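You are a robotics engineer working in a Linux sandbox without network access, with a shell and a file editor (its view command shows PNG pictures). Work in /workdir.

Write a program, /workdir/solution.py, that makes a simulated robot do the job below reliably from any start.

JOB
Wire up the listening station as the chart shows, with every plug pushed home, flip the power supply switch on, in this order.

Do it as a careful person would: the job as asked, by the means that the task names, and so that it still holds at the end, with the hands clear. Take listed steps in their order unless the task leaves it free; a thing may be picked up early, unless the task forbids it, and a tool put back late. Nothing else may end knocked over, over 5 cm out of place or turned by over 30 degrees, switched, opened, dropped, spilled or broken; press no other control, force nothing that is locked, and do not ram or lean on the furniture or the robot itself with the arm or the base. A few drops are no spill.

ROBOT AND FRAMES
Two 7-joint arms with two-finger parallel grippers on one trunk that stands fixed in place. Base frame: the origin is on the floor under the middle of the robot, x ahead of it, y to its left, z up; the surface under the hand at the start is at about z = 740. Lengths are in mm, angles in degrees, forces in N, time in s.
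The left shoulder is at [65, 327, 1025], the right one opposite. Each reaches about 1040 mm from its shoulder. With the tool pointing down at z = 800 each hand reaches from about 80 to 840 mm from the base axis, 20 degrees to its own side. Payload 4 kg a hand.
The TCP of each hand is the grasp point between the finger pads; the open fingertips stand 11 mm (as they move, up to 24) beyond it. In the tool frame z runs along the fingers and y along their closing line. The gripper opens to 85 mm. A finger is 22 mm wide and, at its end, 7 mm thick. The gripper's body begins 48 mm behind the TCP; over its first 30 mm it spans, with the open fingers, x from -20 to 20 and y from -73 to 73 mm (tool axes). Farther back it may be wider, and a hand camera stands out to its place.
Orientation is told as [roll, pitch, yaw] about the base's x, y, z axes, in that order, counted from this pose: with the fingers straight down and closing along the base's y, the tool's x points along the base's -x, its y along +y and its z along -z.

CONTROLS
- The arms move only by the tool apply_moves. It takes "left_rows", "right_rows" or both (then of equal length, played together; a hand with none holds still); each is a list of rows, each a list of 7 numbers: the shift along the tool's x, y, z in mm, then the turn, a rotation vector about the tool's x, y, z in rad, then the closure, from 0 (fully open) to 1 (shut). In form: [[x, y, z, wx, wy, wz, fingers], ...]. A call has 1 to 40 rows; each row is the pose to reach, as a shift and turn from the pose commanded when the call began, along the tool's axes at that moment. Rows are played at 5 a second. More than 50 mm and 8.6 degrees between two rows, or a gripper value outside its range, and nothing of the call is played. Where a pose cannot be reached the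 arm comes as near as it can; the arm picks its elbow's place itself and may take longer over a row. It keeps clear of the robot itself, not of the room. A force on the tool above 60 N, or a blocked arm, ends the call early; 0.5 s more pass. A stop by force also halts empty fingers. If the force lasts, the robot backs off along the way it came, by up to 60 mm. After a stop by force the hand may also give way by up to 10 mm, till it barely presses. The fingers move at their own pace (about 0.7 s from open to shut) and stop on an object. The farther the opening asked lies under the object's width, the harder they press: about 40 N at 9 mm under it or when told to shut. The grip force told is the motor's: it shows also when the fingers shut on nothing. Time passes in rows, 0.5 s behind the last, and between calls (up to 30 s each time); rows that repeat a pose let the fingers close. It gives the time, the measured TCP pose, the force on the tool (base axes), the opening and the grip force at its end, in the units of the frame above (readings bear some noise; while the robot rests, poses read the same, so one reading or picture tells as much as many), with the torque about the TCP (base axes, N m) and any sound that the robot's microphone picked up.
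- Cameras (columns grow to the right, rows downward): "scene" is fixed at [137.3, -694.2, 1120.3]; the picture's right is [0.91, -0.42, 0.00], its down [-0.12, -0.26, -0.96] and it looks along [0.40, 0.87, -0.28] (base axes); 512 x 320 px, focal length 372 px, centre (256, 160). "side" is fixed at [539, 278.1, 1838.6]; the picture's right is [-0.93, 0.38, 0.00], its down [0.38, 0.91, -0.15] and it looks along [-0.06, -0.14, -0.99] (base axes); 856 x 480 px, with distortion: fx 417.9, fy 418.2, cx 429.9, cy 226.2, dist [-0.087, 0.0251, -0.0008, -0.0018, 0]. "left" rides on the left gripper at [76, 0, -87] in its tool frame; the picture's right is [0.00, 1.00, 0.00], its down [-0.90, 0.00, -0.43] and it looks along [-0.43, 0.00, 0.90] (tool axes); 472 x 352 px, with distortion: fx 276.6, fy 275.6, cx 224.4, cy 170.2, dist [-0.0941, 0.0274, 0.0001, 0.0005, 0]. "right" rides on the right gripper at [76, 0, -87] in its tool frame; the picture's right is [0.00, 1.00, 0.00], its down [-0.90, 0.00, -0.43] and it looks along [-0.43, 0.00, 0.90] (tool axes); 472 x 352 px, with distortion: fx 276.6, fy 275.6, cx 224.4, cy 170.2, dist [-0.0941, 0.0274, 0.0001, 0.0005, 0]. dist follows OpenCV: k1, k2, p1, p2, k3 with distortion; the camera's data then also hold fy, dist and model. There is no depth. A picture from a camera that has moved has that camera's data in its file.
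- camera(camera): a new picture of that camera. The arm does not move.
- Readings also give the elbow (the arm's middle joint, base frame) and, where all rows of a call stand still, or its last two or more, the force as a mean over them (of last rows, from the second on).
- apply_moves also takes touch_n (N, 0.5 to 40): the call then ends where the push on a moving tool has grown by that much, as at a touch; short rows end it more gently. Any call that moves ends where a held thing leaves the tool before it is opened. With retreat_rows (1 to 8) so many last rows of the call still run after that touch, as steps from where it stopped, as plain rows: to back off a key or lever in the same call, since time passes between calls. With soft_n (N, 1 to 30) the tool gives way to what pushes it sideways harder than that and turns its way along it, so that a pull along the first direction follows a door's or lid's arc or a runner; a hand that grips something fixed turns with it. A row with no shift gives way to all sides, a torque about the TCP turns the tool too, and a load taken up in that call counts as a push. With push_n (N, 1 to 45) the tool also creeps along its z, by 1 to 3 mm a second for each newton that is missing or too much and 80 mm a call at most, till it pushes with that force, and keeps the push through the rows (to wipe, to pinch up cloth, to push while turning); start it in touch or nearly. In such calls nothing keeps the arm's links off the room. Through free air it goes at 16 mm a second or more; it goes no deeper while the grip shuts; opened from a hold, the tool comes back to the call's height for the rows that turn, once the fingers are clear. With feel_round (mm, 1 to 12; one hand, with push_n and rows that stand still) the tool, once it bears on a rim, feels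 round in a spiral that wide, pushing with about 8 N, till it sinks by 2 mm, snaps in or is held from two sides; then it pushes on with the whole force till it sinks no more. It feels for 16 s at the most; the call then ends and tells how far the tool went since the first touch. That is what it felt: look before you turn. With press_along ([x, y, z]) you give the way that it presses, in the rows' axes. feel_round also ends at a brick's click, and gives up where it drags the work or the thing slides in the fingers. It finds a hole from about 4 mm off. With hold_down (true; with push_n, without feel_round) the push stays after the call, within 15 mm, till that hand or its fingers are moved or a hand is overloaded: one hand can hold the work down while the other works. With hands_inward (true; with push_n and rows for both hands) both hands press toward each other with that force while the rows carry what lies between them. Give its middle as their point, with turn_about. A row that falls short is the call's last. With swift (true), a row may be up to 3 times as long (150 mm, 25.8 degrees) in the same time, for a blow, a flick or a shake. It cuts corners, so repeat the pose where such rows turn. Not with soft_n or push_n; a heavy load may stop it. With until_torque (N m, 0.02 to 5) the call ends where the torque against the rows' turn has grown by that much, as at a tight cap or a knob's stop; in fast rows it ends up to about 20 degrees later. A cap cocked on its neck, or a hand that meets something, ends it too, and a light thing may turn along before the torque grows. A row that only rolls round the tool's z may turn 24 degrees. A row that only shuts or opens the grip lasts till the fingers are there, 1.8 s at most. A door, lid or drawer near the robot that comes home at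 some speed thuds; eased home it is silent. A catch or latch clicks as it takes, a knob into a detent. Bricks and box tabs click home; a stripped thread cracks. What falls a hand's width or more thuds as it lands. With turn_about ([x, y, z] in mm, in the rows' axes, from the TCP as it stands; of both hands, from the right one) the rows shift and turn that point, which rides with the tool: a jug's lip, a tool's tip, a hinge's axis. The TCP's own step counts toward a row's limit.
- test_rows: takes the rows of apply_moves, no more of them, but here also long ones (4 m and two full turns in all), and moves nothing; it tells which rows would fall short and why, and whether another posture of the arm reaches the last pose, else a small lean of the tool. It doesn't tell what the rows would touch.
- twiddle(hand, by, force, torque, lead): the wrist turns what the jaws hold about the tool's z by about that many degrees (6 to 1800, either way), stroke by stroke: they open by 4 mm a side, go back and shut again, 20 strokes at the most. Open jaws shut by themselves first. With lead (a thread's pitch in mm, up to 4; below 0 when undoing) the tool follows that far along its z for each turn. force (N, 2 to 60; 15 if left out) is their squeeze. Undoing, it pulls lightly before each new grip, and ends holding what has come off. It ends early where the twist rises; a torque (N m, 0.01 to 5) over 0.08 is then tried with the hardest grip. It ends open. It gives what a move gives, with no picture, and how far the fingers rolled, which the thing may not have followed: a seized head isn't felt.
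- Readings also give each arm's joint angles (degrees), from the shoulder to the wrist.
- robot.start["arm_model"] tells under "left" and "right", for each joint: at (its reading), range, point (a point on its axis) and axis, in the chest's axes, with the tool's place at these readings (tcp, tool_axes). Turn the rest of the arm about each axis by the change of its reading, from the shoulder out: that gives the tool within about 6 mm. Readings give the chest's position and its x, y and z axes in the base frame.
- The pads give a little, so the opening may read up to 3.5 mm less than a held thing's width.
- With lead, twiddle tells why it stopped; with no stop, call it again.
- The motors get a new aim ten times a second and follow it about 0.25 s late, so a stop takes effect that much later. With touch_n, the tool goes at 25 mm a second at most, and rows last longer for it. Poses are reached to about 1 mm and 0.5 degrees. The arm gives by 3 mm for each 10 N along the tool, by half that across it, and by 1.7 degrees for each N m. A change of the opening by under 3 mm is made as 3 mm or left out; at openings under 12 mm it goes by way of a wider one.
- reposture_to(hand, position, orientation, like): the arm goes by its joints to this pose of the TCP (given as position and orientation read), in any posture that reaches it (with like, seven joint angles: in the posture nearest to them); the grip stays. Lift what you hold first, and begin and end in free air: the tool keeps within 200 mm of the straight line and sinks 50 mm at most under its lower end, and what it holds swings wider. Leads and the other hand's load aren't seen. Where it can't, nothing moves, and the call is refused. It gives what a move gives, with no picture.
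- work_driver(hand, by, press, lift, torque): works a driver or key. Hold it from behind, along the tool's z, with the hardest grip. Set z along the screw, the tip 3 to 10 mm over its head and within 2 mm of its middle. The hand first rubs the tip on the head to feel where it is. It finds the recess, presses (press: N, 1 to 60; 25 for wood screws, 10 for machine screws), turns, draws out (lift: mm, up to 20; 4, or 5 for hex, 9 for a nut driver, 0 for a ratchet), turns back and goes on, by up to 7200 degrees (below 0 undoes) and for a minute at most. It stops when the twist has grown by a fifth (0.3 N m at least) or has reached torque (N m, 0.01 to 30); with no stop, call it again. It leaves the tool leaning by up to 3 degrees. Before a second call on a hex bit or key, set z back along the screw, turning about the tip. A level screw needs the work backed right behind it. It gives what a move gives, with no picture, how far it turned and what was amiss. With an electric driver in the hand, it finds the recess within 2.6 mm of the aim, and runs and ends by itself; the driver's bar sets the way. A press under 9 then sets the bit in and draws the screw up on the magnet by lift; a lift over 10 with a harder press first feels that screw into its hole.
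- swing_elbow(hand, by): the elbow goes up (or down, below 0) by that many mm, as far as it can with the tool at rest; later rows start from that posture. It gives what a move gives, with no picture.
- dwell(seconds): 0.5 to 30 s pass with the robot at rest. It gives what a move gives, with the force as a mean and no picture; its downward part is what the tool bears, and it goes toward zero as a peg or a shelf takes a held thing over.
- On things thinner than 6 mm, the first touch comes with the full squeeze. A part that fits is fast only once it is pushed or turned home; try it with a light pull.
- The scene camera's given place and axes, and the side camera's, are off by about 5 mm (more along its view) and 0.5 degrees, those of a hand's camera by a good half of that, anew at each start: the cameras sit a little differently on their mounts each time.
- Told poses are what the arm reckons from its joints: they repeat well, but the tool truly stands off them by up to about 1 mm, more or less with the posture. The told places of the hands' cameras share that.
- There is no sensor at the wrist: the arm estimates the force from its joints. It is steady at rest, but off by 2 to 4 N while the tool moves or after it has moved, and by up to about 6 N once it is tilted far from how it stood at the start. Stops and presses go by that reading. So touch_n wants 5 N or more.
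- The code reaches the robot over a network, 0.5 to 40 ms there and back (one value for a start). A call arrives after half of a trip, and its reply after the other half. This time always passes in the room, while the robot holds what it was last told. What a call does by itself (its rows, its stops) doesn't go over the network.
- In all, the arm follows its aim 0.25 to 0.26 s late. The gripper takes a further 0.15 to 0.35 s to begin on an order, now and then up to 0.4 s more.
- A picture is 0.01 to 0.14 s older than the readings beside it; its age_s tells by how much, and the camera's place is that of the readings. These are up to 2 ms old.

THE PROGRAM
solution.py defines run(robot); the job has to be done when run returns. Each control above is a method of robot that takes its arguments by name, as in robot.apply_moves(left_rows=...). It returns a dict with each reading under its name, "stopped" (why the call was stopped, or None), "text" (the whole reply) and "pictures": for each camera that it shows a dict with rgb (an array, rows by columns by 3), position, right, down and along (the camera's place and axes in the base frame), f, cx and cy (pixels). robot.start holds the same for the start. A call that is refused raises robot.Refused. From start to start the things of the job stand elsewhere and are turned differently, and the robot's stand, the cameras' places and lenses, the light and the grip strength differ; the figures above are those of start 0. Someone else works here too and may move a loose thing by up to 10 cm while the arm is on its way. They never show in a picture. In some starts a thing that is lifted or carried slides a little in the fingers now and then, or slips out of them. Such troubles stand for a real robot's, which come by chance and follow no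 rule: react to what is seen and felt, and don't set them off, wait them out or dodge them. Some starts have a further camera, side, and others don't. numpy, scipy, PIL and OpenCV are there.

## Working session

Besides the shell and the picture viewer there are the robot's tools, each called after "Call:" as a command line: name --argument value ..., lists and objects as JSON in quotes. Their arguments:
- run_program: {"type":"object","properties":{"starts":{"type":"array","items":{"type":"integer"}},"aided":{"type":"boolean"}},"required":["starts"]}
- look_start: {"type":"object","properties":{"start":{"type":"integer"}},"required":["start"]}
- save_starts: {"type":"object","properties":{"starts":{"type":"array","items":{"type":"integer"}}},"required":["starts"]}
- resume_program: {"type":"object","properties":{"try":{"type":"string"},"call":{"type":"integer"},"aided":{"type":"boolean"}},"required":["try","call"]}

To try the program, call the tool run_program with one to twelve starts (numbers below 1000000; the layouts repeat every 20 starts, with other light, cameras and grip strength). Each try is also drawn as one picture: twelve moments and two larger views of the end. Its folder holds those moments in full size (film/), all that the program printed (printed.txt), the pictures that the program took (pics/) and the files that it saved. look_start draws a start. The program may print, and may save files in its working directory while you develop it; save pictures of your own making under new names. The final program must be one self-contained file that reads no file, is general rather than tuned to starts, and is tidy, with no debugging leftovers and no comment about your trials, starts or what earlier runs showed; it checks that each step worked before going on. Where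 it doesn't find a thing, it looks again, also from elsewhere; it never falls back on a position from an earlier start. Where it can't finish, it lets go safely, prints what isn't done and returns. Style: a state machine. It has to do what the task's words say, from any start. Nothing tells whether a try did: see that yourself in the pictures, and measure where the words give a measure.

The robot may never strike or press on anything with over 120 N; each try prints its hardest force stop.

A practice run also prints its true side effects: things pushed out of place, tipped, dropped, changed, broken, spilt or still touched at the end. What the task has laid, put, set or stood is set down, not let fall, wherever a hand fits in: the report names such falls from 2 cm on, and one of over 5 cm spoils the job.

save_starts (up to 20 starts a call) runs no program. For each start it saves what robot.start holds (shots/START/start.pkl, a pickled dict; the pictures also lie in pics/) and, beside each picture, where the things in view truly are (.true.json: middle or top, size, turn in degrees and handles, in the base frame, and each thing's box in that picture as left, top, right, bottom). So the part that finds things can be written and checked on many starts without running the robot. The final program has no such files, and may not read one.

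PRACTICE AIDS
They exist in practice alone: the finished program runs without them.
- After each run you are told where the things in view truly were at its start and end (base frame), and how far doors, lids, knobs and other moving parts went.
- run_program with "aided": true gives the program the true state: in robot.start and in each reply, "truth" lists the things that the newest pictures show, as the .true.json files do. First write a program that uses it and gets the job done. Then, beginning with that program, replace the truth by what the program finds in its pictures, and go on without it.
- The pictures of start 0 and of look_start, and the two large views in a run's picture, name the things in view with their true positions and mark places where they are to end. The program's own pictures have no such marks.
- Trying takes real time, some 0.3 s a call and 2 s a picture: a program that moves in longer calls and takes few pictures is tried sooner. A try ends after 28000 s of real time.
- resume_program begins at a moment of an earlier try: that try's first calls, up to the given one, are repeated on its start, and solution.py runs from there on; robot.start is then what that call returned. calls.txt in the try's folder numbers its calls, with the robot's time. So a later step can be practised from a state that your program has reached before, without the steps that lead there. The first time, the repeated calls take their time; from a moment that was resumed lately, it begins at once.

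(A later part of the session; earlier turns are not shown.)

Call:
run_program --starts '[1013,2002,3009,4001,5010,6004,7014,8008,9006,10016]' --aided true

```text
start 1013: the program ran to its end; ended at 681 s after 503 calls; force stops 0; side effects: none; picture: runs/019_start1013/film.png
truly, at the start (base frame, mm): yellow lead middle [404.0, 146.0, 742.0]; yellow plug middle [507.0, 175.0, 746.0], turned -81.0 degrees; yellow plug middle [517.0, 108.0, 746.0], turned -81.0 degrees; red lead middle [361.0, -254.0, 742.0]; red plug middle [441.0, -171.0, 746.0], turned -61.0 degrees; red plug middle [474.0, -230.0, 746.0], turned -61.0 degrees; grey lead middle [401.0, 343.0, 742.0]; grey plug middle [516.0, 338.0, 745.0], turned -110.0 degrees; grey plug middle [493.0, 274.0, 745.0], turned -110.0 degrees; blue lead middle [421.0, -410.0, 743.0]; blue plug middle [524.0, -355.0, 746.0], turned -79.0 degrees; blue plug middle [537.0, -422.0, 746.0], turned -79.0 degrees; white lead middle [317.0, -22.0, 742.0]; white plug middle [404.0, 58.0, 745.0], turned -64.0 degrees; white plug middle [434.0, -4.0, 745.0], turned -64.0 degrees; power supply switch middle [622.0, 335.0, 804.0], turned to -12.0 degrees (shut -12.0, open 12.0)
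truly, at the end (base frame, mm): yellow lead middle [460.0, 300.0, 752.0]; yellow plug middle [566.0, 361.0, 770.0], turned -90.0 degrees; yellow plug middle [566.0, 206.0, 770.0], turned -90.0 degrees; red lead middle [467.0, 186.0, 753.0]; red plug middle [566.0, 309.0, 770.0], turned -90.0 degrees; red plug middle [566.0, 66.0, 770.0], turned -91.0 degrees; grey lead middle [456.0, 85.0, 754.0]; grey plug middle [565.0, 150.0, 770.0], turned -90.0 degrees; grey plug middle [565.0, 24.0, 770.0], turned -90.0 degrees; blue lead middle [457.0, -97.0, 753.0]; blue plug middle [567.0, -20.0, 770.0], turned -90.0 degrees; blue plug middle [567.0, -180.0, 770.0], turned -90.0 degrees; white lead middle [464.0, -218.0, 753.0]; white plug middle [568.0, -102.0, 770.0], turned -90.0 degrees; white plug middle [568.0, -330.0, 770.0], turned -90.0 degrees; power supply switch middle [623.0, 335.0, 804.0], turned to 12.0 degrees (shut -12.0, open 12.0)
truly, parts that move: power supply switch turns from -12 (shut) to 12 (open) degrees: -12 at the start, -12 to 12 on the way, 12 at the end
hops 25 clasps 0 switch 2 odd 3
! reposture 108 right None
push False dy -0.4 yz [-0.1, 2.8] yaw 0 tilt 83 [(-6.6, -7, 2, 4), (-6.1, -12, 3, 5), (-5.7, -21, 4, 5), (-5.4, -27, 4, 5), (-3.6, -26, 4, 4), (-3.1, 
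585s #423 set_aside -> set_down
Wired up and switched on.

start 2002: the program ran to its end; ended at 648 s after 495 calls; force stops 0; side effects: none; picture: runs/019_start2002/film.png
truly, at the start (base frame, mm): yellow lead middle [457.0, 134.0, 742.0]; yellow plug middle [572.0, 131.0, 746.0], turned -108.0 degrees; yellow plug middle [551.0, 66.0, 746.0], turned -108.0 degrees; red lead middle [401.0, -252.0, 742.0]; red plug middle [516.0, -256.0, 746.0], turned -109.0 degrees; red plug middle [494.0, -321.0, 746.0], turned -109.0 degrees; grey lead middle [481.0, 300.0, 742.0]; grey plug middle [591.0, 333.0, 745.0], turned -90.0 degrees; grey plug middle [590.0, 265.0, 745.0], turned -90.0 degrees; blue lead middle [466.0, -476.0, 743.0]; blue plug middle [534.0, -381.0, 746.0], turned -53.0 degrees; blue plug middle [575.0, -436.0, 746.0], turned -53.0 degrees; white lead middle [382.0, -83.0, 742.0]; white plug middle [484.0, -25.0, 745.0], turned -77.0 degrees; white plug middle [499.0, -91.0, 745.0], turned -77.0 degrees; power supply switch middle [672.0, 235.0, 804.0], turned to -12.0 degrees (shut -12.0, open 12.0)
truly, at the end (base frame, mm): yellow lead middle [508.0, 187.0, 752.0]; yellow plug middle [616.0, 261.0, 770.0], turned -90.0 degrees; yellow plug middle [616.0, 106.0, 770.0], turned -90.0 degrees; red lead middle [517.0, 84.0, 754.0]; red plug middle [616.0, 209.0, 770.0], turned -90.0 degrees; red plug middle [615.0, -34.0, 770.0], turned -91.0 degrees; grey lead middle [506.0, -15.0, 754.0]; grey plug middle [615.0, 50.0, 770.0], turned -90.0 degrees; grey plug middle [615.0, -76.0, 770.0], turned -91.0 degrees; blue lead middle [507.0, -205.0, 753.0]; blue plug middle [617.0, -120.0, 770.0], turned -90.0 degrees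; blue plug middle [617.0, -280.0, 770.0], turned -90.0 degrees; white lead middle [514.0, -315.0, 752.0]; white plug middle [618.0, -202.0, 770.0], turned -90.0 degrees; white plug middle [618.0, -430.0, 770.0], turned -90.0 degrees; power supply switch middle [674.0, 235.0, 804.0], turned to 12.0 degrees (shut -12.0, open 12.0)
truly, parts that move: power supply switch turns from -12 (shut) to 12 (open) degrees: -12 at the start, -12 to 12 on the way, 12 at the end
hops 26 clasps 0 switch 2 odd 4
222s sv161 h2  | -230 white [-149, -261, 12] -> [-68, -194, 0] l  choose_cable
222s #161 choose_cable -> inspect_plug
230s #166    grasp -> carry_plug opening 2.3 dz 0.1 F [0, 0, 1]
233s #167    carry -> set_down opening 2.3 F [-1, 1, 1]
Wired up and switched on.

start 3009: the program ran to its end; ended at 659 s after 495 calls; force stops 0; side effects: none; picture: runs/019_start3009/film.png
truly, at the start (base frame, mm): yellow lead middle [419.0, -12.0, 742.0]; yellow plug middle [528.0, 27.0, 746.0], turned -87.0 degrees; yellow plug middle [530.0, -41.0, 746.0], turned -88.0 degrees; red lead middle [411.0, -166.0, 742.0]; red plug middle [518.0, -123.0, 746.0], turned -85.0 degrees; red plug middle [523.0, -191.0, 746.0], turned -85.0 degrees; grey lead middle [376.0, 305.0, 742.0]; grey plug middle [491.0, 318.0, 745.0], turned -101.0 degrees; grey plug middle [478.0, 251.0, 745.0], turned -101.0 degrees; blue lead middle [382.0, -371.0, 743.0]; blue plug middle [485.0, -315.0, 746.0], turned -78.0 degrees; blue plug middle [499.0, -381.0, 746.0], turned -78.0 degrees; white lead middle [321.0, 1.0, 744.0]; white plug middle [436.0, 5.0, 746.0], turned -105.0 degrees; white plug middle [423.0, -60.0, 746.0], turned -106.0 degrees; power supply switch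 middle [622.0, 285.0, 804.0], turned to -12.0 degrees (shut -12.0, open 12.0)
truly, at the end (base frame, mm): yellow lead middle [457.0, 226.0, 752.0]; yellow plug middle [566.0, 311.0, 770.0], turned -89.0 degrees; yellow plug middle [566.0, 156.0, 770.0], turned -90.0 degrees; red lead middle [467.0, 137.0, 754.0]; red plug middle [566.0, 259.0, 770.0], turned -89.0 degrees; red plug middle [566.0, 16.0, 770.0], turned -91.0 degrees; grey lead middle [456.0, 36.0, 755.0]; grey plug middle [565.0, 100.0, 770.0], turned -90.0 degrees; grey plug middle [565.0, -26.0, 770.0], turned -91.0 degrees; blue lead middle [457.0, -147.0, 752.0]; blue plug middle [567.0, -70.0, 770.0], turned -90.0 degrees; blue plug middle [567.0, -230.0, 770.0], turned -90.0 degrees; white lead middle [464.0, -268.0, 753.0]; white plug middle [568.0, -152.0, 770.0], turned -90.0 degrees; white plug middle [568.0, -380.0, 770.0], turned -90.0 degrees; power supply switch middle [624.0, 285.0, 804.0], turned to 12.0 degrees (shut -12.0, open 12.0)
truly, parts that move: power supply switch turns from -12 (shut) to 12 (open) degrees: -12 at the start, -12 to 12 on the way, 12 at the end
hops 25 clasps 0 switch 2 odd 1
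! reposture 44 right None
Wired up and switched on.

start 4001: the program ran to its end; ended at 714 s after 529 calls; force stops 0; side effects: none; picture: runs/019_start4001/film.png
truly, at the start (base frame, mm): yellow lead middle [322.0, 140.0, 744.0]; yellow plug middle [439.0, 163.0, 746.0], turned -87.0 degrees; yellow plug middle [425.0, 101.0, 746.0], turned -97.0 degrees; red lead middle [308.0, -177.0, 742.0]; red plug middle [423.0, -179.0, 746.0], turned -108.0 degrees; red plug middle [402.0, -244.0, 746.0], turned -108.0 degrees; grey lead middle [371.0, 216.0, 743.0]; grey plug middle [468.0, 281.0, 745.0], turned -74.0 degrees; grey plug middle [486.0, 215.0, 745.0], turned -76.0 degrees; blue lead middle [242.0, -364.0, 741.0]; blue plug middle [358.0, -344.0, 746.0], turned -97.0 degrees; blue plug middle [349.0, -412.0, 746.0], turned -97.0 degrees; white lead middle [359.0, 23.0, 742.0]; white plug middle [477.0, 23.0, 745.0], turned -106.0 degrees; white plug middle [456.0, -42.0, 745.0], turned -107.0 degrees; power supply switch middle [572.0, 285.0, 804.0], turned to -12.0 degrees (shut -12.0, open 12.0)
truly, at the end (base frame, mm): yellow lead middle [409.0, 232.0, 752.0]; yellow plug middle [516.0, 311.0, 770.0], turned -90.0 degrees; yellow plug middle [515.0, 156.0, 770.0], turned -91.0 degrees; red lead middle [416.0, 128.0, 754.0]; red plug middle [515.0, 259.0, 769.0], turned -89.0 degrees; red plug middle [516.0, 17.0, 770.0], turned -91.0 degrees; grey lead middle [405.0, 43.0, 753.0]; grey plug middle [515.0, 100.0, 770.0], turned -90.0 degrees; grey plug middle [515.0, -26.0, 770.0], turned -90.0 degrees; blue lead middle [407.0, -155.0, 753.0]; blue plug middle [517.0, -70.0, 770.0], turned -90.0 degrees; blue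 plug middle [517.0, -230.0, 770.0], turned -90.0 degrees; white lead middle [414.0, -263.0, 752.0]; white plug middle [518.0, -152.0, 770.0], turned -90.0 degrees; white plug middle [518.0, -380.0, 770.0], turned -90.0 degrees; power supply switch middle [573.0, 285.0, 804.0], turned to 12.0 degrees (shut -12.0, open 12.0)
truly, parts that move: power supply switch turns from -12 (shut) to 12 (open) degrees: -12 at the start, -12 to 12 on the way, 12 at the end
hops 27 clasps 1 switch 2 odd 7
! reposture 62 left None
push False dy -0.1 yz [-0.9, 0.3] yaw 0 tilt 87 [(-6.9, -6, 0, 2), (-5.0, -12, 3, 2), (-3.6, -18, 1, 0), (-3.3, -23, 3, 0), (-1.9, -27, 3, 0), (-1.5, 
615s #449 set_aside -> set_down
636s #464    grasp -> carry_plug opening 21.4 dz 2.1 F [10, 1, 4]
640s #465    carry -> let_go opening 0.0 F [0, -1, -2]
657s #478    grasp -> carry_plug opening 22.2 dz 0.9 F [0, 0, 1]
Wired up and switched on.

start 5010: the program ran to its end; ended at 773 s after 571 calls; force stops 0; side effects: none; picture: runs/019_start5010/film.png
truly, at the start (base frame, mm): yellow lead middle [369.0, 187.0, 744.0]; yellow plug middle [464.0, 253.0, 746.0], turned -72.0 degrees; yellow plug middle [485.0, 188.0, 746.0], turned -73.0 degrees; red lead middle [381.0, -159.0, 742.0]; red plug middle [496.0, -170.0, 746.0], turned -112.0 degrees; red plug middle [470.0, -233.0, 746.0], turned -112.0 degrees; grey lead middle [341.0, 298.0, 743.0]; grey plug middle [433.0, 368.0, 745.0], turned -70.0 degrees; grey plug middle [456.0, 304.0, 746.0], turned -70.0 degrees; blue lead middle [413.0, -345.0, 743.0]; blue plug middle [529.0, -332.0, 746.0], turned -101.0 degrees; blue plug middle [517.0, -399.0, 746.0], turned -101.0 degrees; white lead middle [372.0, -10.0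, 742.0]; white plug middle [469.0, 56.0, 745.0], turned -73.0 degrees; white plug middle [489.0, -9.0, 745.0], turned -73.0 degrees; power supply switch middle [622.0, 335.0, 804.0], turned to -12.0 degrees (shut -12.0, open 12.0)
truly, at the end (base frame, mm): yellow lead middle [457.0, 281.0, 753.0]; yellow plug middle [566.0, 361.0, 770.0], turned -90.0 degrees; yellow plug middle [566.0, 206.0, 770.0], turned -90.0 degrees; red lead middle [467.0, 187.0, 754.0]; red plug middle [566.0, 309.0, 770.0], turned -89.0 degrees; red plug middle [566.0, 66.0, 770.0], turned -90.0 degrees; grey lead middle [456.0, 84.0, 752.0]; grey plug middle [565.0, 150.0, 769.0], turned -89.0 degrees; grey plug middle [565.0, 24.0, 770.0], turned -90.0 degrees; blue lead middle [457.0, -105.0, 753.0]; blue plug middle [567.0, -20.0, 770.0], turned -90.0 degrees; blue plug middle [567.0, -180.0, 770.0], turned -90.0 degrees; white lead middle [464.0, -218.0, 752.0]; white plug middle [568.0, -102.0, 770.0], turned -90.0 degrees; white plug middle [568.0, -330.0, 770.0], turned -90.0 degrees; power supply switch middle [624.0, 335.0, 804.0], turned to 12.0 degrees (shut -12.0, open 12.0)
truly, parts that move: power supply switch turns from -12 (shut) to 12 (open) degrees: -12 at the start, -12 to 12 on the way, 12 at the end
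hops 31 clasps 1 switch 2 odd 1
! reposture 80 right None
Wired up and switched on.

start 6004: the program ran to its end; ended at 714 s after 539 calls; force stops 1, the hardest at 78 N; side effects: none; picture: runs/019_start6004/film.png
truly, at the start (base frame, mm): yellow lead middle [444.0, 141.0, 746.0]; yellow plug middle [534.0, 219.0, 746.0], turned -66.0 degrees; yellow plug middle [562.0, 157.0, 746.0], turned -66.0 degrees; red lead middle [350.0, -126.0, 742.0]; red plug middle [428.0, -41.0, 746.0], turned -59.0 degrees; red plug middle [463.0, -99.0, 746.0], turned -59.0 degrees; grey lead middle [431.0, 442.0, 742.0]; grey plug middle [546.0, 447.0, 745.0], turned -104.0 degrees; grey plug middle [529.0, 382.0, 745.0], turned -104.0 degrees; blue lead middle [429.0, -342.0, 743.0]; blue plug middle [534.0, -291.0, 746.0], turned -81.0 degrees; blue plug middle [545.0, -358.0, 746.0], turned -81.0 degrees; white lead middle [392.0, 107.0, 742.0]; white plug middle [509.0, 108.0, 745.0], turned -106.0 degrees; white plug middle [490.0, 42.0, 745.0], turned -106.0 degrees; power supply switch middle [672.0, 385.0, 804.0], turned to -12.0 degrees (shut -12.0, open 12.0)
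truly, at the end (base frame, mm): yellow lead middle [504.0, 335.0, 756.0]; yellow plug middle [616.0, 411.0, 770.0], turned -90.0 degrees; yellow plug middle [616.0, 256.0, 770.0], turned -90.0 degrees; red lead middle [515.0, 251.0, 756.0]; red plug middle [615.0, 359.0, 769.0], turned -89.0 degrees; red plug middle [615.0, 117.0, 770.0], turned -92.0 degrees; grey lead middle [508.0, 152.0, 755.0]; grey plug middle [615.0, 200.0, 770.0], turned -90.0 degrees; grey plug middle [615.0, 75.0, 770.0], turned -92.0 degrees; blue lead middle [507.0, -54.0, 753.0]; blue plug middle [617.0, 30.0, 770.0], turned -90.0 degrees; blue plug middle [618.0, -130.0, 770.0], turned -90.0 degrees; white lead middle [514.0, -165.0, 752.0]; white plug middle [618.0, -52.0, 770.0], turned -90.0 degrees; white plug middle [618.0, -280.0, 770.0], turned -90.0 degrees; power supply switch middle [673.0, 385.0, 804.0], turned to 12.0 degrees (shut -12.0, open 12.0)
truly, parts that move: power supply switch turns from -12 (shut) to 12 (open) degrees: -12 at the start, -12 to 12 on the way, 12 at the end
hops 29 clasps 0 switch 2 odd 8
581s #428    grasp -> let_go opening 35.9 dz 16.9 F [1, -1, 8]
594s #438    grasp -> let_go opening 35.9 dz 21.5 F [-1, 1, 2]
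599s sv443 h9  | None grey [-62, -25, 54] -> screen video l  choose_cable
599s #443 choose_cable -> inspect_plug
608s #449    grasp -> carry_plug opening 3.2 dz 0.7 F [1, 0, 2]
! call 450 stopped in row 8 (left hand): the force on the tool passed its limit at 78 N (the readings are from after the stop); the commanded pose is 
Wired up and switched on.

start 7014: the program ran to its end; ended at 669 s after 499 calls; force stops 0; side effects: none; picture: runs/019_start7014/film.png
truly, at the start (base frame, mm): yellow lead middle [436.0, 284.0, 747.0]; yellow plug middle [551.0, 265.0, 746.0], turned -116.0 degrees; yellow plug middle [522.0, 204.0, 746.0], turned -116.0 degrees; red lead middle [467.0, -79.0, 742.0]; red plug middle [580.0, -55.0, 746.0], turned -95.0 degrees; red plug middle [574.0, -123.0, 746.0], turned -95.0 degrees; grey lead middle [382.0, 379.0, 742.0]; grey plug middle [497.0, 380.0, 745.0], turned -106.0 degrees; grey plug middle [478.0, 315.0, 745.0], turned -106.0 degrees; blue lead middle [379.0, -299.0, 743.0]; blue plug middle [469.0, -223.0, 746.0], turned -67.0 degrees; blue plug middle [495.0, -286.0, 746.0], turned -67.0 degrees; white lead middle [439.0, 93.0, 742.0]; white plug middle [555.0, 110.0, 745.0], turned -98.0 degrees; white plug middle [545.0, 43.0, 745.0], turned -98.0 degrees; power supply switch middle [672.0, 385.0, 804.0], turned to -12.0 degrees (shut -12.0, open 12.0)
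truly, at the end (base frame, mm): yellow lead middle [505.0, 338.0, 756.0]; yellow plug middle [616.0, 411.0, 770.0], turned -90.0 degrees; yellow plug middle [616.0, 256.0, 770.0], turned -90.0 degrees; red lead middle [516.0, 238.0, 754.0]; red plug middle [615.0, 359.0, 770.0], turned -89.0 degrees; red plug middle [616.0, 116.0, 770.0], turned -90.0 degrees; grey lead middle [506.0, 134.0, 752.0]; grey plug middle [615.0, 200.0, 770.0], turned -90.0 degrees; grey plug middle [615.0, 74.0, 770.0], turned -90.0 degrees; blue lead middle [507.0, -55.0, 753.0]; blue plug middle [617.0, 30.0, 770.0], turned -90.0 degrees; blue plug middle [617.0, -130.0, 770.0], turned -90.0 degrees; white lead middle [514.0, -164.0, 752.0]; white plug middle [618.0, -52.0, 770.0], turned -90.0 degrees; white plug middle [618.0, -280.0, 770.0], turned -90.0 degrees; power supply switch middle [674.0, 385.0, 804.0], turned to 12.0 degrees (shut -12.0, open 12.0)
truly, parts that move: power supply switch turns from -12 (shut) to 12 (open) degrees: -12 at the start, -12 to 12 on the way, 12 at the end
hops 26 clasps 0 switch 2 odd 0

Wired up and switched on.

start 8008: the program ran to its end; ended at 895 s after 653 calls; force stops 0; side effects: none; picture: runs/019_start8008/film.png
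truly, at the start (base frame, mm): yellow lead middle [512.0, 143.0, 742.0]; yellow plug middle [625.0, 169.0, 746.0], turned -95.0 degrees; yellow plug middle [619.0, 101.0, 746.0], turned -96.0 degrees; red lead middle [498.0, -101.0, 742.0]; red plug middle [567.0, -8.0, 746.0], turned -53.0 degrees; red plug middle [607.0, -63.0, 746.0], turned -53.0 degrees; grey lead middle [509.0, 314.0, 742.0]; grey plug middle [605.0, 378.0, 745.0], turned -74.0 degrees; grey plug middle [624.0, 313.0, 745.0], turned -74.0 degrees; blue lead middle [452.0, -232.0, 743.0]; blue plug middle [565.0, -202.0, 746.0], turned -92.0 degrees; blue plug middle [562.0, -270.0, 746.0], turned -92.0 degrees; white lead middle [479.0, 113.0, 743.0]; white plug middle [595.0, 135.0, 745.0], turned -93.0 degrees; white plug middle [587.0, 67.0, 745.0], turned -98.0 degrees; power supply switch middle [722.0, 435.0, 804.0], turned to -12.0 degrees (shut -12.0, open 12.0)
truly, at the end (base frame, mm): yellow lead middle [556.0, 383.0, 753.0]; yellow plug middle [666.0, 461.0, 770.0], turned -90.0 degrees; yellow plug middle [665.0, 306.0, 771.0], turned -90.0 degrees; red lead middle [566.0, 285.0, 753.0]; red plug middle [666.0, 409.0, 770.0], turned -90.0 degrees; red plug middle [666.0, 166.0, 770.0], turned -90.0 degrees; grey lead middle [556.0, 184.0, 751.0]; grey plug middle [665.0, 250.0, 769.0], turned -90.0 degrees; grey plug middle [665.0, 124.0, 769.0], turned -90.0 degrees; blue lead middle [557.0, -5.0, 753.0]; blue plug middle [667.0, 80.0, 770.0], turned -90.0 degrees; blue plug middle [667.0, -80.0, 770.0], turned -90.0 degrees; white lead middle [564.0, -113.0, 752.0]; white plug middle [668.0, -2.0, 770.0], turned -89.0 degrees; white plug middle [668.0, -230.0, 770.0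], turned -91.0 degrees; power supply switch middle [724.0, 435.0, 804.0], turned to 12.0 degrees (shut -12.0, open 12.0)
truly, parts that move: power supply switch turns from -12 (shut) to 12 (open) degrees: -12 at the start, -12 to 12 on the way, 12 at the end
hops 37 clasps 0 switch 2 odd 8
277s sv191 h0 ['w>y', 'w>y', 'w>y'] | None white [-81, -307, 39] -> computer sound l  choose_cable
277s #191 choose_cable -> inspect_plug
286s #196    grasp -> carry_plug opening 3.2 dz 0.1 F [1, 1, -1]
289s #197    carry -> set_down opening 3.2 F [1, 0, 0]
299s sv205 h0 ['w>y'] | None white [-116, -273, 24] -> computer sound l  choose_cable
299s #205 choose_cable -> inspect_plug
Wired up and switched on.

start 9006: the program ran to its end; ended at 690 s after 520 calls; force stops 0; side effects: none; picture: runs/019_start9006/film.png
truly, at the start (base frame, mm): yellow lead middle [492.0, 121.0, 746.0]; yellow plug middle [608.0, 158.0, 746.0], turned -98.0 degrees; yellow plug middle [599.0, 91.0, 746.0], turned -98.0 degrees; red lead middle [387.0, -231.0, 740.0]; red plug middle [501.0, -222.0, 746.0], turned -103.0 degrees; red plug middle [487.0, -289.0, 746.0], turned -103.0 degrees; grey lead middle [423.0, 165.0, 742.0]; grey plug middle [500.0, 250.0, 745.0], turned -59.0 degrees; grey plug middle [535.0, 192.0, 745.0], turned -59.0 degrees; blue lead middle [402.0, -399.0, 742.0]; blue plug middle [517.0, -383.0, 746.0], turned -99.0 degrees; blue plug middle [507.0, -450.0, 746.0], turned -99.0 degrees; white lead middle [493.0, 15.0, 742.0]; white plug middle [603.0, -24.0, 745.0], turned -126.0 degrees; white plug middle [563.0, -79.0, 745.0], turned -126.0 degrees; power supply switch middle [722.0, 235.0, 804.0], turned to -12.0 degrees (shut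 -12.0, open 12.0)
truly, at the end (base frame, mm): yellow lead middle [555.0, 176.0, 756.0]; yellow plug middle [666.0, 261.0, 770.0], turned -90.0 degrees; yellow plug middle [665.0, 106.0, 771.0], turned -90.0 degrees; red lead middle [567.0, 88.0, 755.0]; red plug middle [665.0, 209.0, 770.0], turned -89.0 degrees; red plug middle [666.0, -34.0, 770.0], turned -90.0 degrees; grey lead middle [556.0, -7.0, 752.0]; grey plug middle [665.0, 50.0, 770.0], turned -90.0 degrees; grey plug middle [665.0, -76.0, 770.0], turned -90.0 degrees; blue lead middle [557.0, -197.0, 752.0]; blue plug middle [667.0, -120.0, 770.0], turned -89.0 degrees; blue plug middle [668.0, -280.0, 770.0], turned -90.0 degrees; white lead middle [564.0, -314.0, 753.0]; white plug middle [668.0, -202.0, 770.0], turned -90.0 degrees; white plug middle [668.0, -430.0, 770.0], turned -90.0 degrees; power supply switch middle [723.0, 235.0, 804.0], turned to 12.0 degrees (shut -12.0, open 12.0)
truly, parts that move: power supply switch turns from -12 (shut) to 12 (open) degrees: -12 at the start, -12 to 12 on the way, 12 at the end
hops 28 clasps 0 switch 2 odd 4
367s sv261 h2  | None red [-180, -514, -24] -> [-100, -225, 0] r  choose_cable
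367s #261 choose_cable -> inspect_plug
377s #266    grasp -> carry_plug opening 1.9 dz -0.1 F [0, -1, 0]
381s #267    carry -> set_down opening 1.9 F [1, -1, 0]
Wired up and switched on.

start 10016: the program ran to its end; ended at 701 s after 522 calls; force stops 0; side effects: none; picture: runs/019_start10016/film.png
truly, at the start (base frame, mm): yellow lead middle [331.0, 174.0, 742.0]; yellow plug middle [417.0, 251.0, 746.0], turned -64.0 degrees; yellow plug middle [446.0, 189.0, 746.0], turned -65.0 degrees; red lead middle [320.0, -146.0, 742.0]; red plug middle [435.0, -147.0, 746.0], turned -108.0 degrees; red plug middle [415.0, -212.0, 746.0], turned -108.0 degrees; grey lead middle [320.0, 378.0, 742.0]; grey plug middle [435.0, 384.0, 745.0], turned -104.0 degrees; grey plug middle [418.0, 318.0, 745.0], turned -104.0 degrees; blue lead middle [365.0, -339.0, 743.0]; blue plug middle [475.0, -301.0, 746.0], turned -88.0 degrees; blue plug middle [478.0, -369.0, 746.0], turned -88.0 degrees; white lead middle [356.0, 60.0, 744.0]; white plug middle [467.0, 88.0, 745.0], turned -95.0 degrees; white plug middle [469.0, 18.0, 745.0], turned -89.0 degrees; power supply switch middle [572.0, 335.0, 804.0], turned to -12.0 degrees (shut -12.0, open 12.0)
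truly, at the end (base frame, mm): yellow lead middle [407.0, 288.0, 751.0]; yellow plug middle [515.0, 361.0, 769.0], turned -89.0 degrees; yellow plug middle [516.0, 206.0, 770.0], turned -90.0 degrees; red lead middle [416.0, 186.0, 754.0]; red plug middle [516.0, 309.0, 770.0], turned -89.0 degrees; red plug middle [516.0, 66.0, 770.0], turned -90.0 degrees; grey lead middle [406.0, 84.0, 753.0]; grey plug middle [515.0, 150.0, 770.0], turned -90.0 degrees; grey plug middle [515.0, 24.0, 770.0], turned -90.0 degrees; blue lead middle [407.0, -98.0, 753.0]; blue plug middle [517.0, -20.0, 770.0], turned -89.0 degrees; blue plug middle [518.0, -180.0, 770.0], turned -90.0 degrees; white lead middle [414.0, -214.0, 752.0]; white plug middle [518.0, -102.0, 770.0], turned -90.0 degrees; white plug middle [518.0, -330.0, 770.0], turned -90.0 degrees; power supply switch middle [573.0, 335.0, 804.0], turned to 12.0 degrees (shut -12.0, open 12.0)
truly, parts that move: power supply switch turns from -12 (shut) to 12 (open) degrees: -12 at the start, -12 to 12 on the way, 12 at the end
hops 28 clasps 0 switch 2 odd 1
! reposture 44 left None
Wired up and switched on.
```

```bash
cd /workdir; ls; ls src; wc -l src/*.py; ls runs | tail -30
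```

```text
__pycache__
dev
pics
runs
shots
solution.py
src
start0
a_head.py
b_view.py
c_leads.py
d_arm.py
e_plan.py
f_job.py
make.sh
z_collect.py
z_debug.py
  126 src/a_head.py
  206 src/b_view.py
  279 src/c_leads.py
  142 src/d_arm.py
  164 src/e_plan.py
  469 src/f_job.py
   29 src/z_collect.py
   76 src/z_debug.py
 1491 total
014_start27
014_start35
015_start27
016_start22
016_start23
016_start24
016_start28
016_start29
016_start30
016_start36
016_start39
017_start31
017_start33
017_start34
017_start37
017_start38
017_start42
017_start47
017_start59
018_start42
019_start10016
019_start1013
019_start2002
019_start3009
019_start4001
019_start5010
019_start6004
019_start7014
019_start8008
019_start9006
```

```bash
cd /workdir; cat src/a_head.py src/d_arm.py
```

```text
"""Wire up the listening station as its chart shows, then switch the power supply on.

Everything is worked out in the station's frame: the origin lies on the table under the
middle of the supply's front, x runs into the devices, y to the left and z up. Lengths are
in mm, angles in degrees. A pose is [x, y, z, roll, pitch, yaw].

Leads that are lifted out from under each other interlock. So a lead is only plugged in
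once its loop will cover no loose lead; leads that are in the way are first put aside.
A lead travels in hops, one plug at a time, so that its other plug is never dragged.
"""
import heapq
import itertools
from collections import Counter
from dataclasses import dataclass, field
from functools import cached_property, lru_cache

import cv2
import numpy as np
from scipy import ndimage
from scipy.optimize import least_squares
from scipy.spatial.distance import cdist
from scipy.spatial.transform import Rotation

# ---------------------------------------------------------------------------- the station

TABLE_HEIGHT = 740.0
TABLE_FRONT, TABLE_LEFT, TABLE_RIGHT = -275.0, 258.0, -930.0
SOCKET_HEIGHT = 30.0
SWITCH = np.array([42.0, 0.0, 64.0])

# Front parts of the devices: y from, y to, height, colour as a ratio to the table's green.
DEVICES = {
    "supply": (-59, 59, 62, (0.72, 0.51, 0.68)),
    "screen": (-222, -94, 56, (2.13, 1.48, 1.83)),
    "computer": (-458, -245, 57, (1.06, 0.89, 1.35)),
    "receiver": (-592, -483, 61, (1.00, 0.76, 0.73)),
    "speaker": (-705, -622, 120, (1.06, 0.59, 0.64)),
}
MONITOR = (35, -232, -84, 175)   # its front, y from, y to, height

# Sockets: y, kind of hole, brightness of the panel round it.
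SOCKETS = {
    "supply out A": (26.2, "power", 0.25),
    "supply out B": (-26.2, "power", 0.25),
    "screen power": (-129.5, "power", 1.0),
    "screen video": (-185.5, "video", 1.0),
    "computer power": (-268.8, "power", 0.55),
    "computer video": (-311.0, "video", 0.55),
    "computer net": (-355.0, "net", 0.55),
    "computer mic": (-396.6, "jack", 0.55),
    "computer sound": (-436.3, "jack", 0.55),
    "receiver net": (-514.4, "net", 0.55),
    "receiver phones": (-562.4, "jack", 0.55),
    "speaker in": (-664.6, "jack", 0.25),
}
# Holes: half width, half height, round or not.
HOLES = {"power": (3.2, 3.2, True), "jack": (2.2, 2.2, True),
         "video": (7.5, 2.75, False), "net": (6.5, 4.6, False)}

# The chart: each lead's left and right socket.
CHART = {
    "yellow": ("supply out A", "screen power"),
    "red": ("supply out B", "computer power"),
    "grey": ("screen video", "computer video"),
    "blue": ("computer net", "receiver net"),
    "white": ("computer sound", "speaker in"),
}


@dataclass(frozen=True)
class PlugKind:
    width: float
    height: float
    tip: float        # length of the part that enters the socket
    hue: float        # direction of its tint against the table
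    tint: float       # strength of that tint
    light: float      # how much lighter than the table it is, for each unit of tint


PLUGS = {
    "yellow": PlugKind(12, 12, 10, -43, 1.25, 0.42),
    "red": PlugKind(12, 12, 10, 4, 1.45, -0.30),
    "grey": PlugKind(21, 11, 9, 37, 0.52, 0.15),
    "blue": PlugKind(15, 13, 13, 92, 0.88, -0.18),
    "white": PlugKind(11, 11, 14, 32, 0.78, 0.80),
}
BODY, BOOT = 28.0, 10.0   # lengths of a plug's body and of the sleeve behind it
CABLE_LENGTH = (360, 480)  # least and most that a cable measures in a picture

# ------------------------------------------------------------------------------ the robot

TOOL_DOWN = np.diag([-1.0, 1.0, -1.0])
WORK_POSTURE = [-61, 30, -90, 97, -150, -83, -36]   # elbow out, wrist free to turn both ways
FULL_OPENING = 85.0
FINGER_WIDTH = 22.0
FINGERTIP = 24.0          # beyond the TCP, with the fingers nearly shut
WRIST = 310.0             # behind the TCP
STRETCH = (250.0, 718.0)  # how near and how far the wrist can be from the shoulder
YAW_LIMIT = 112.0


def rotation(angles):
    return Rotation.from_euler("xyz", angles, degrees=True).as_matrix()


def tool_axes(pose):
    return rotation(pose[3:]) @ TOOL_DOWN


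def heading(yaw):
    return np.array([np.cos(np.radians(yaw)), np.sin(np.radians(yaw))])


def wrap(angle):
    return (angle + 180.0) % 360.0 - 180.0


def shifted(pose, x=0.0, y=0.0, z=0.0):
    return np.asarray(pose, float) + [x, y, z, 0, 0, 0]


def grid(xs, ys, zs):
    """All points of these coordinates; single values give no axis."""
    return np.stack(np.meshgrid(xs, ys, zs, indexing="ij"), -1).squeeze().astype(float)


# --------------------------------------------------------------------------------- moving

def hits_device(pose):
    """Whether the gripper or its camera would come too near a device at this pose."""
    outline = np.vstack([grid([-11, 11], [-26, 26], FINGERTIP).reshape(-1, 3),
                         grid([-15, 15], [-50, 50], -20).reshape(-1, 3),
                         grid([-20, 20], [-66, 0, 66], -48).reshape(-1, 3),
                         grid([-38, 38, 100], [-45, 45], -90).reshape(-1, 3)])
    x, y, z = (pose[:3] + outline @ tool_axes(pose).T).T
    boxes = [(0, low, high, top) for low, high, top, _ in DEVICES.values()] + [MONITOR]
    return any(((x > front - 2) & (y > low - 15) & (y < high + 15) & (z < top + 8)).any()
               for front, low, high, top in boxes)


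class Arm:
    """One arm with its hand camera. Each keeps its own fit of the station's place."""

    def __init__(self, rig, name):
        self.rig, self.name = rig, name
        self.side = 1 if name == "left" else -1
        self.mount = np.zeros(6)
        self.station = np.zeros(4)
        self.opening_asked = FULL_OPENING

    def reading(self, key):
        return self.rig.reply[f"{self.name}_{key}"]

    def from_base(self, pose):
        position = (np.asarray(pose[:3]) - self.station[:3]) @ rotation([0, 0, self.station[3]])
        return np.concatenate([position, np.subtract(pose[3:], [0, 0, self.station[3]])])

    @property
    def base_pose(self):
        return np.concatenate([self.reading("position"), self.reading("orientation")])

    @property
    def pose(self):
        return self.from_base(self.base_pose)

    @property
    def force(self):
        force = self.rig.reply.get(f"{self.name}_mean force", self.reading("wrist_force"))
        return force @ rotation([0, 0, self.station[3]])

    @property
    def is_flipped(self):
        """Whether the wrist has turned over, which leaves it little room to turn."""
        return self.reading("joint angles")[5] * WORK_POSTURE[5] < 0

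    def rows(self, poses):
        """These poses as rows, counted from where the tool stands."""
        start = self.pose
        axes = tool_axes(start)
        return [[*((pose[:3] - start[:3]) @ axes).tolist(),
                 *Rotation.from_matrix(axes.T @ tool_axes(pose)).as_rotvec().tolist(),
                 1 - self.opening_asked / FULL_OPENING] for pose in poses]

    def stretch(self, pose):
        """How far the wrist is from the shoulder with the tool at this pose."""
        wrist = pose[:3] - WRIST * tool_axes(pose)[:, 2]
        return np.linalg.norm(wrist - self.from_base([60, 330 * self.side, 1025, 0, 0, 0])[:3])

    def parking_pose(self):
        return self.from_base([400, 480 * self.side, 1080, 0, 0, 0])

    def reaches(self, pose):
        return STRETCH[0] < self.stretch(pose) < STRETCH[1] and not hits_device(pose)

    def can_follow(self, *path):
        reply = self.rig.call("test_rows", **{f"{self.name}_rows": self.rows(np.array(path))})
        return "fall short" not in reply["text"]

    def move(self, *path, **options):
        return self.rig.move({self: path}, **options)

    def nudge(self, x=0.0, y=0.0, z=0.0, **options):
        """Shift the commanded pose, whether or not the tool is free to follow."""
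        return self.move(shifted(self.pose, x, y, z), **options)

    def place(self, pose, tolerance=0.6):
        """Go to a pose nearby and take out what the move leaves of its way."""
        for _ in range(3):
            if np.abs(pose - self.pose).max() < tolerance or not self.move(pose, step=10, settle=1):
                break

    def take_posture(self, x, y):
        """Get into the working posture at that place. Tells whether that could be done."""
        try:
            self.rig.reply = self.rig.call("reposture_to", hand=self.name, like=WORK_POSTURE,
                                           position=[x, y * self.side, 1080], orientation=[0, 0, 0])
        except self.rig.robot.Refused:
            return False
        return not self.is_flipped

    def grip(self, opening):
        self.opening_asked = opening
        self.nudge(settle=1)
        return self.reading("opening")

    def picture(self):
        picture = self.rig.call("camera", camera=self.name)["pictures"][self.name]
        return dict(picture, tool=self.base_pose)

    def look(self):
        return View(self.picture(), self.mount, self.station)


class Rig:
    """The robot with its two arms and its latest readings."""

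    def __init__(self, robot):
        self.robot, self.reply = robot, robot.start
        self.arms = [Arm(self, "left"), Arm(self, "right")]
        self.sounds = ""

    def call(self, control, **arguments):
        reply = getattr(self.robot, control)(**arguments)
        self.sounds += f" {reply.get('heard', '')}"
        return reply

    def heard(self, sound):
        """Whether that sound has come since it was last asked for."""
        came, self.sounds = sound in self.sounds, self.sounds.replace(sound, "").strip()
        return came

    def move(self, paths, step=45.0, settle=0, **options):
        """Take the arms through their poses, in step. Tells whether nothing stopped them."""
        corners = np.array([[arm.pose, *path] for arm, path in paths.items()], float)
        poses = []
        for start, end in zip(corners.swapaxes(0, 1), corners.swapaxes(0, 1)[1:]):
            shift, turn = (np.linalg.norm(part, axis=1).max() for part in np.hsplit(end - start, 2))
            poses += list(np.linspace(start, end, int(max(shift / step, turn / 7.5)) + 2)[1:])
        poses = np.array(poses + poses[-1:] * settle)
        for first in range(0, len(poses), 40):
            rows = {f"{arm.name}_rows": arm.rows(poses[first:first + 40, k])
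                    for k, arm in enumerate(paths)}
            self.reply = self.call("apply_moves", **rows, **options)
            if self.reply["stopped"]:
                return False
        return True
```

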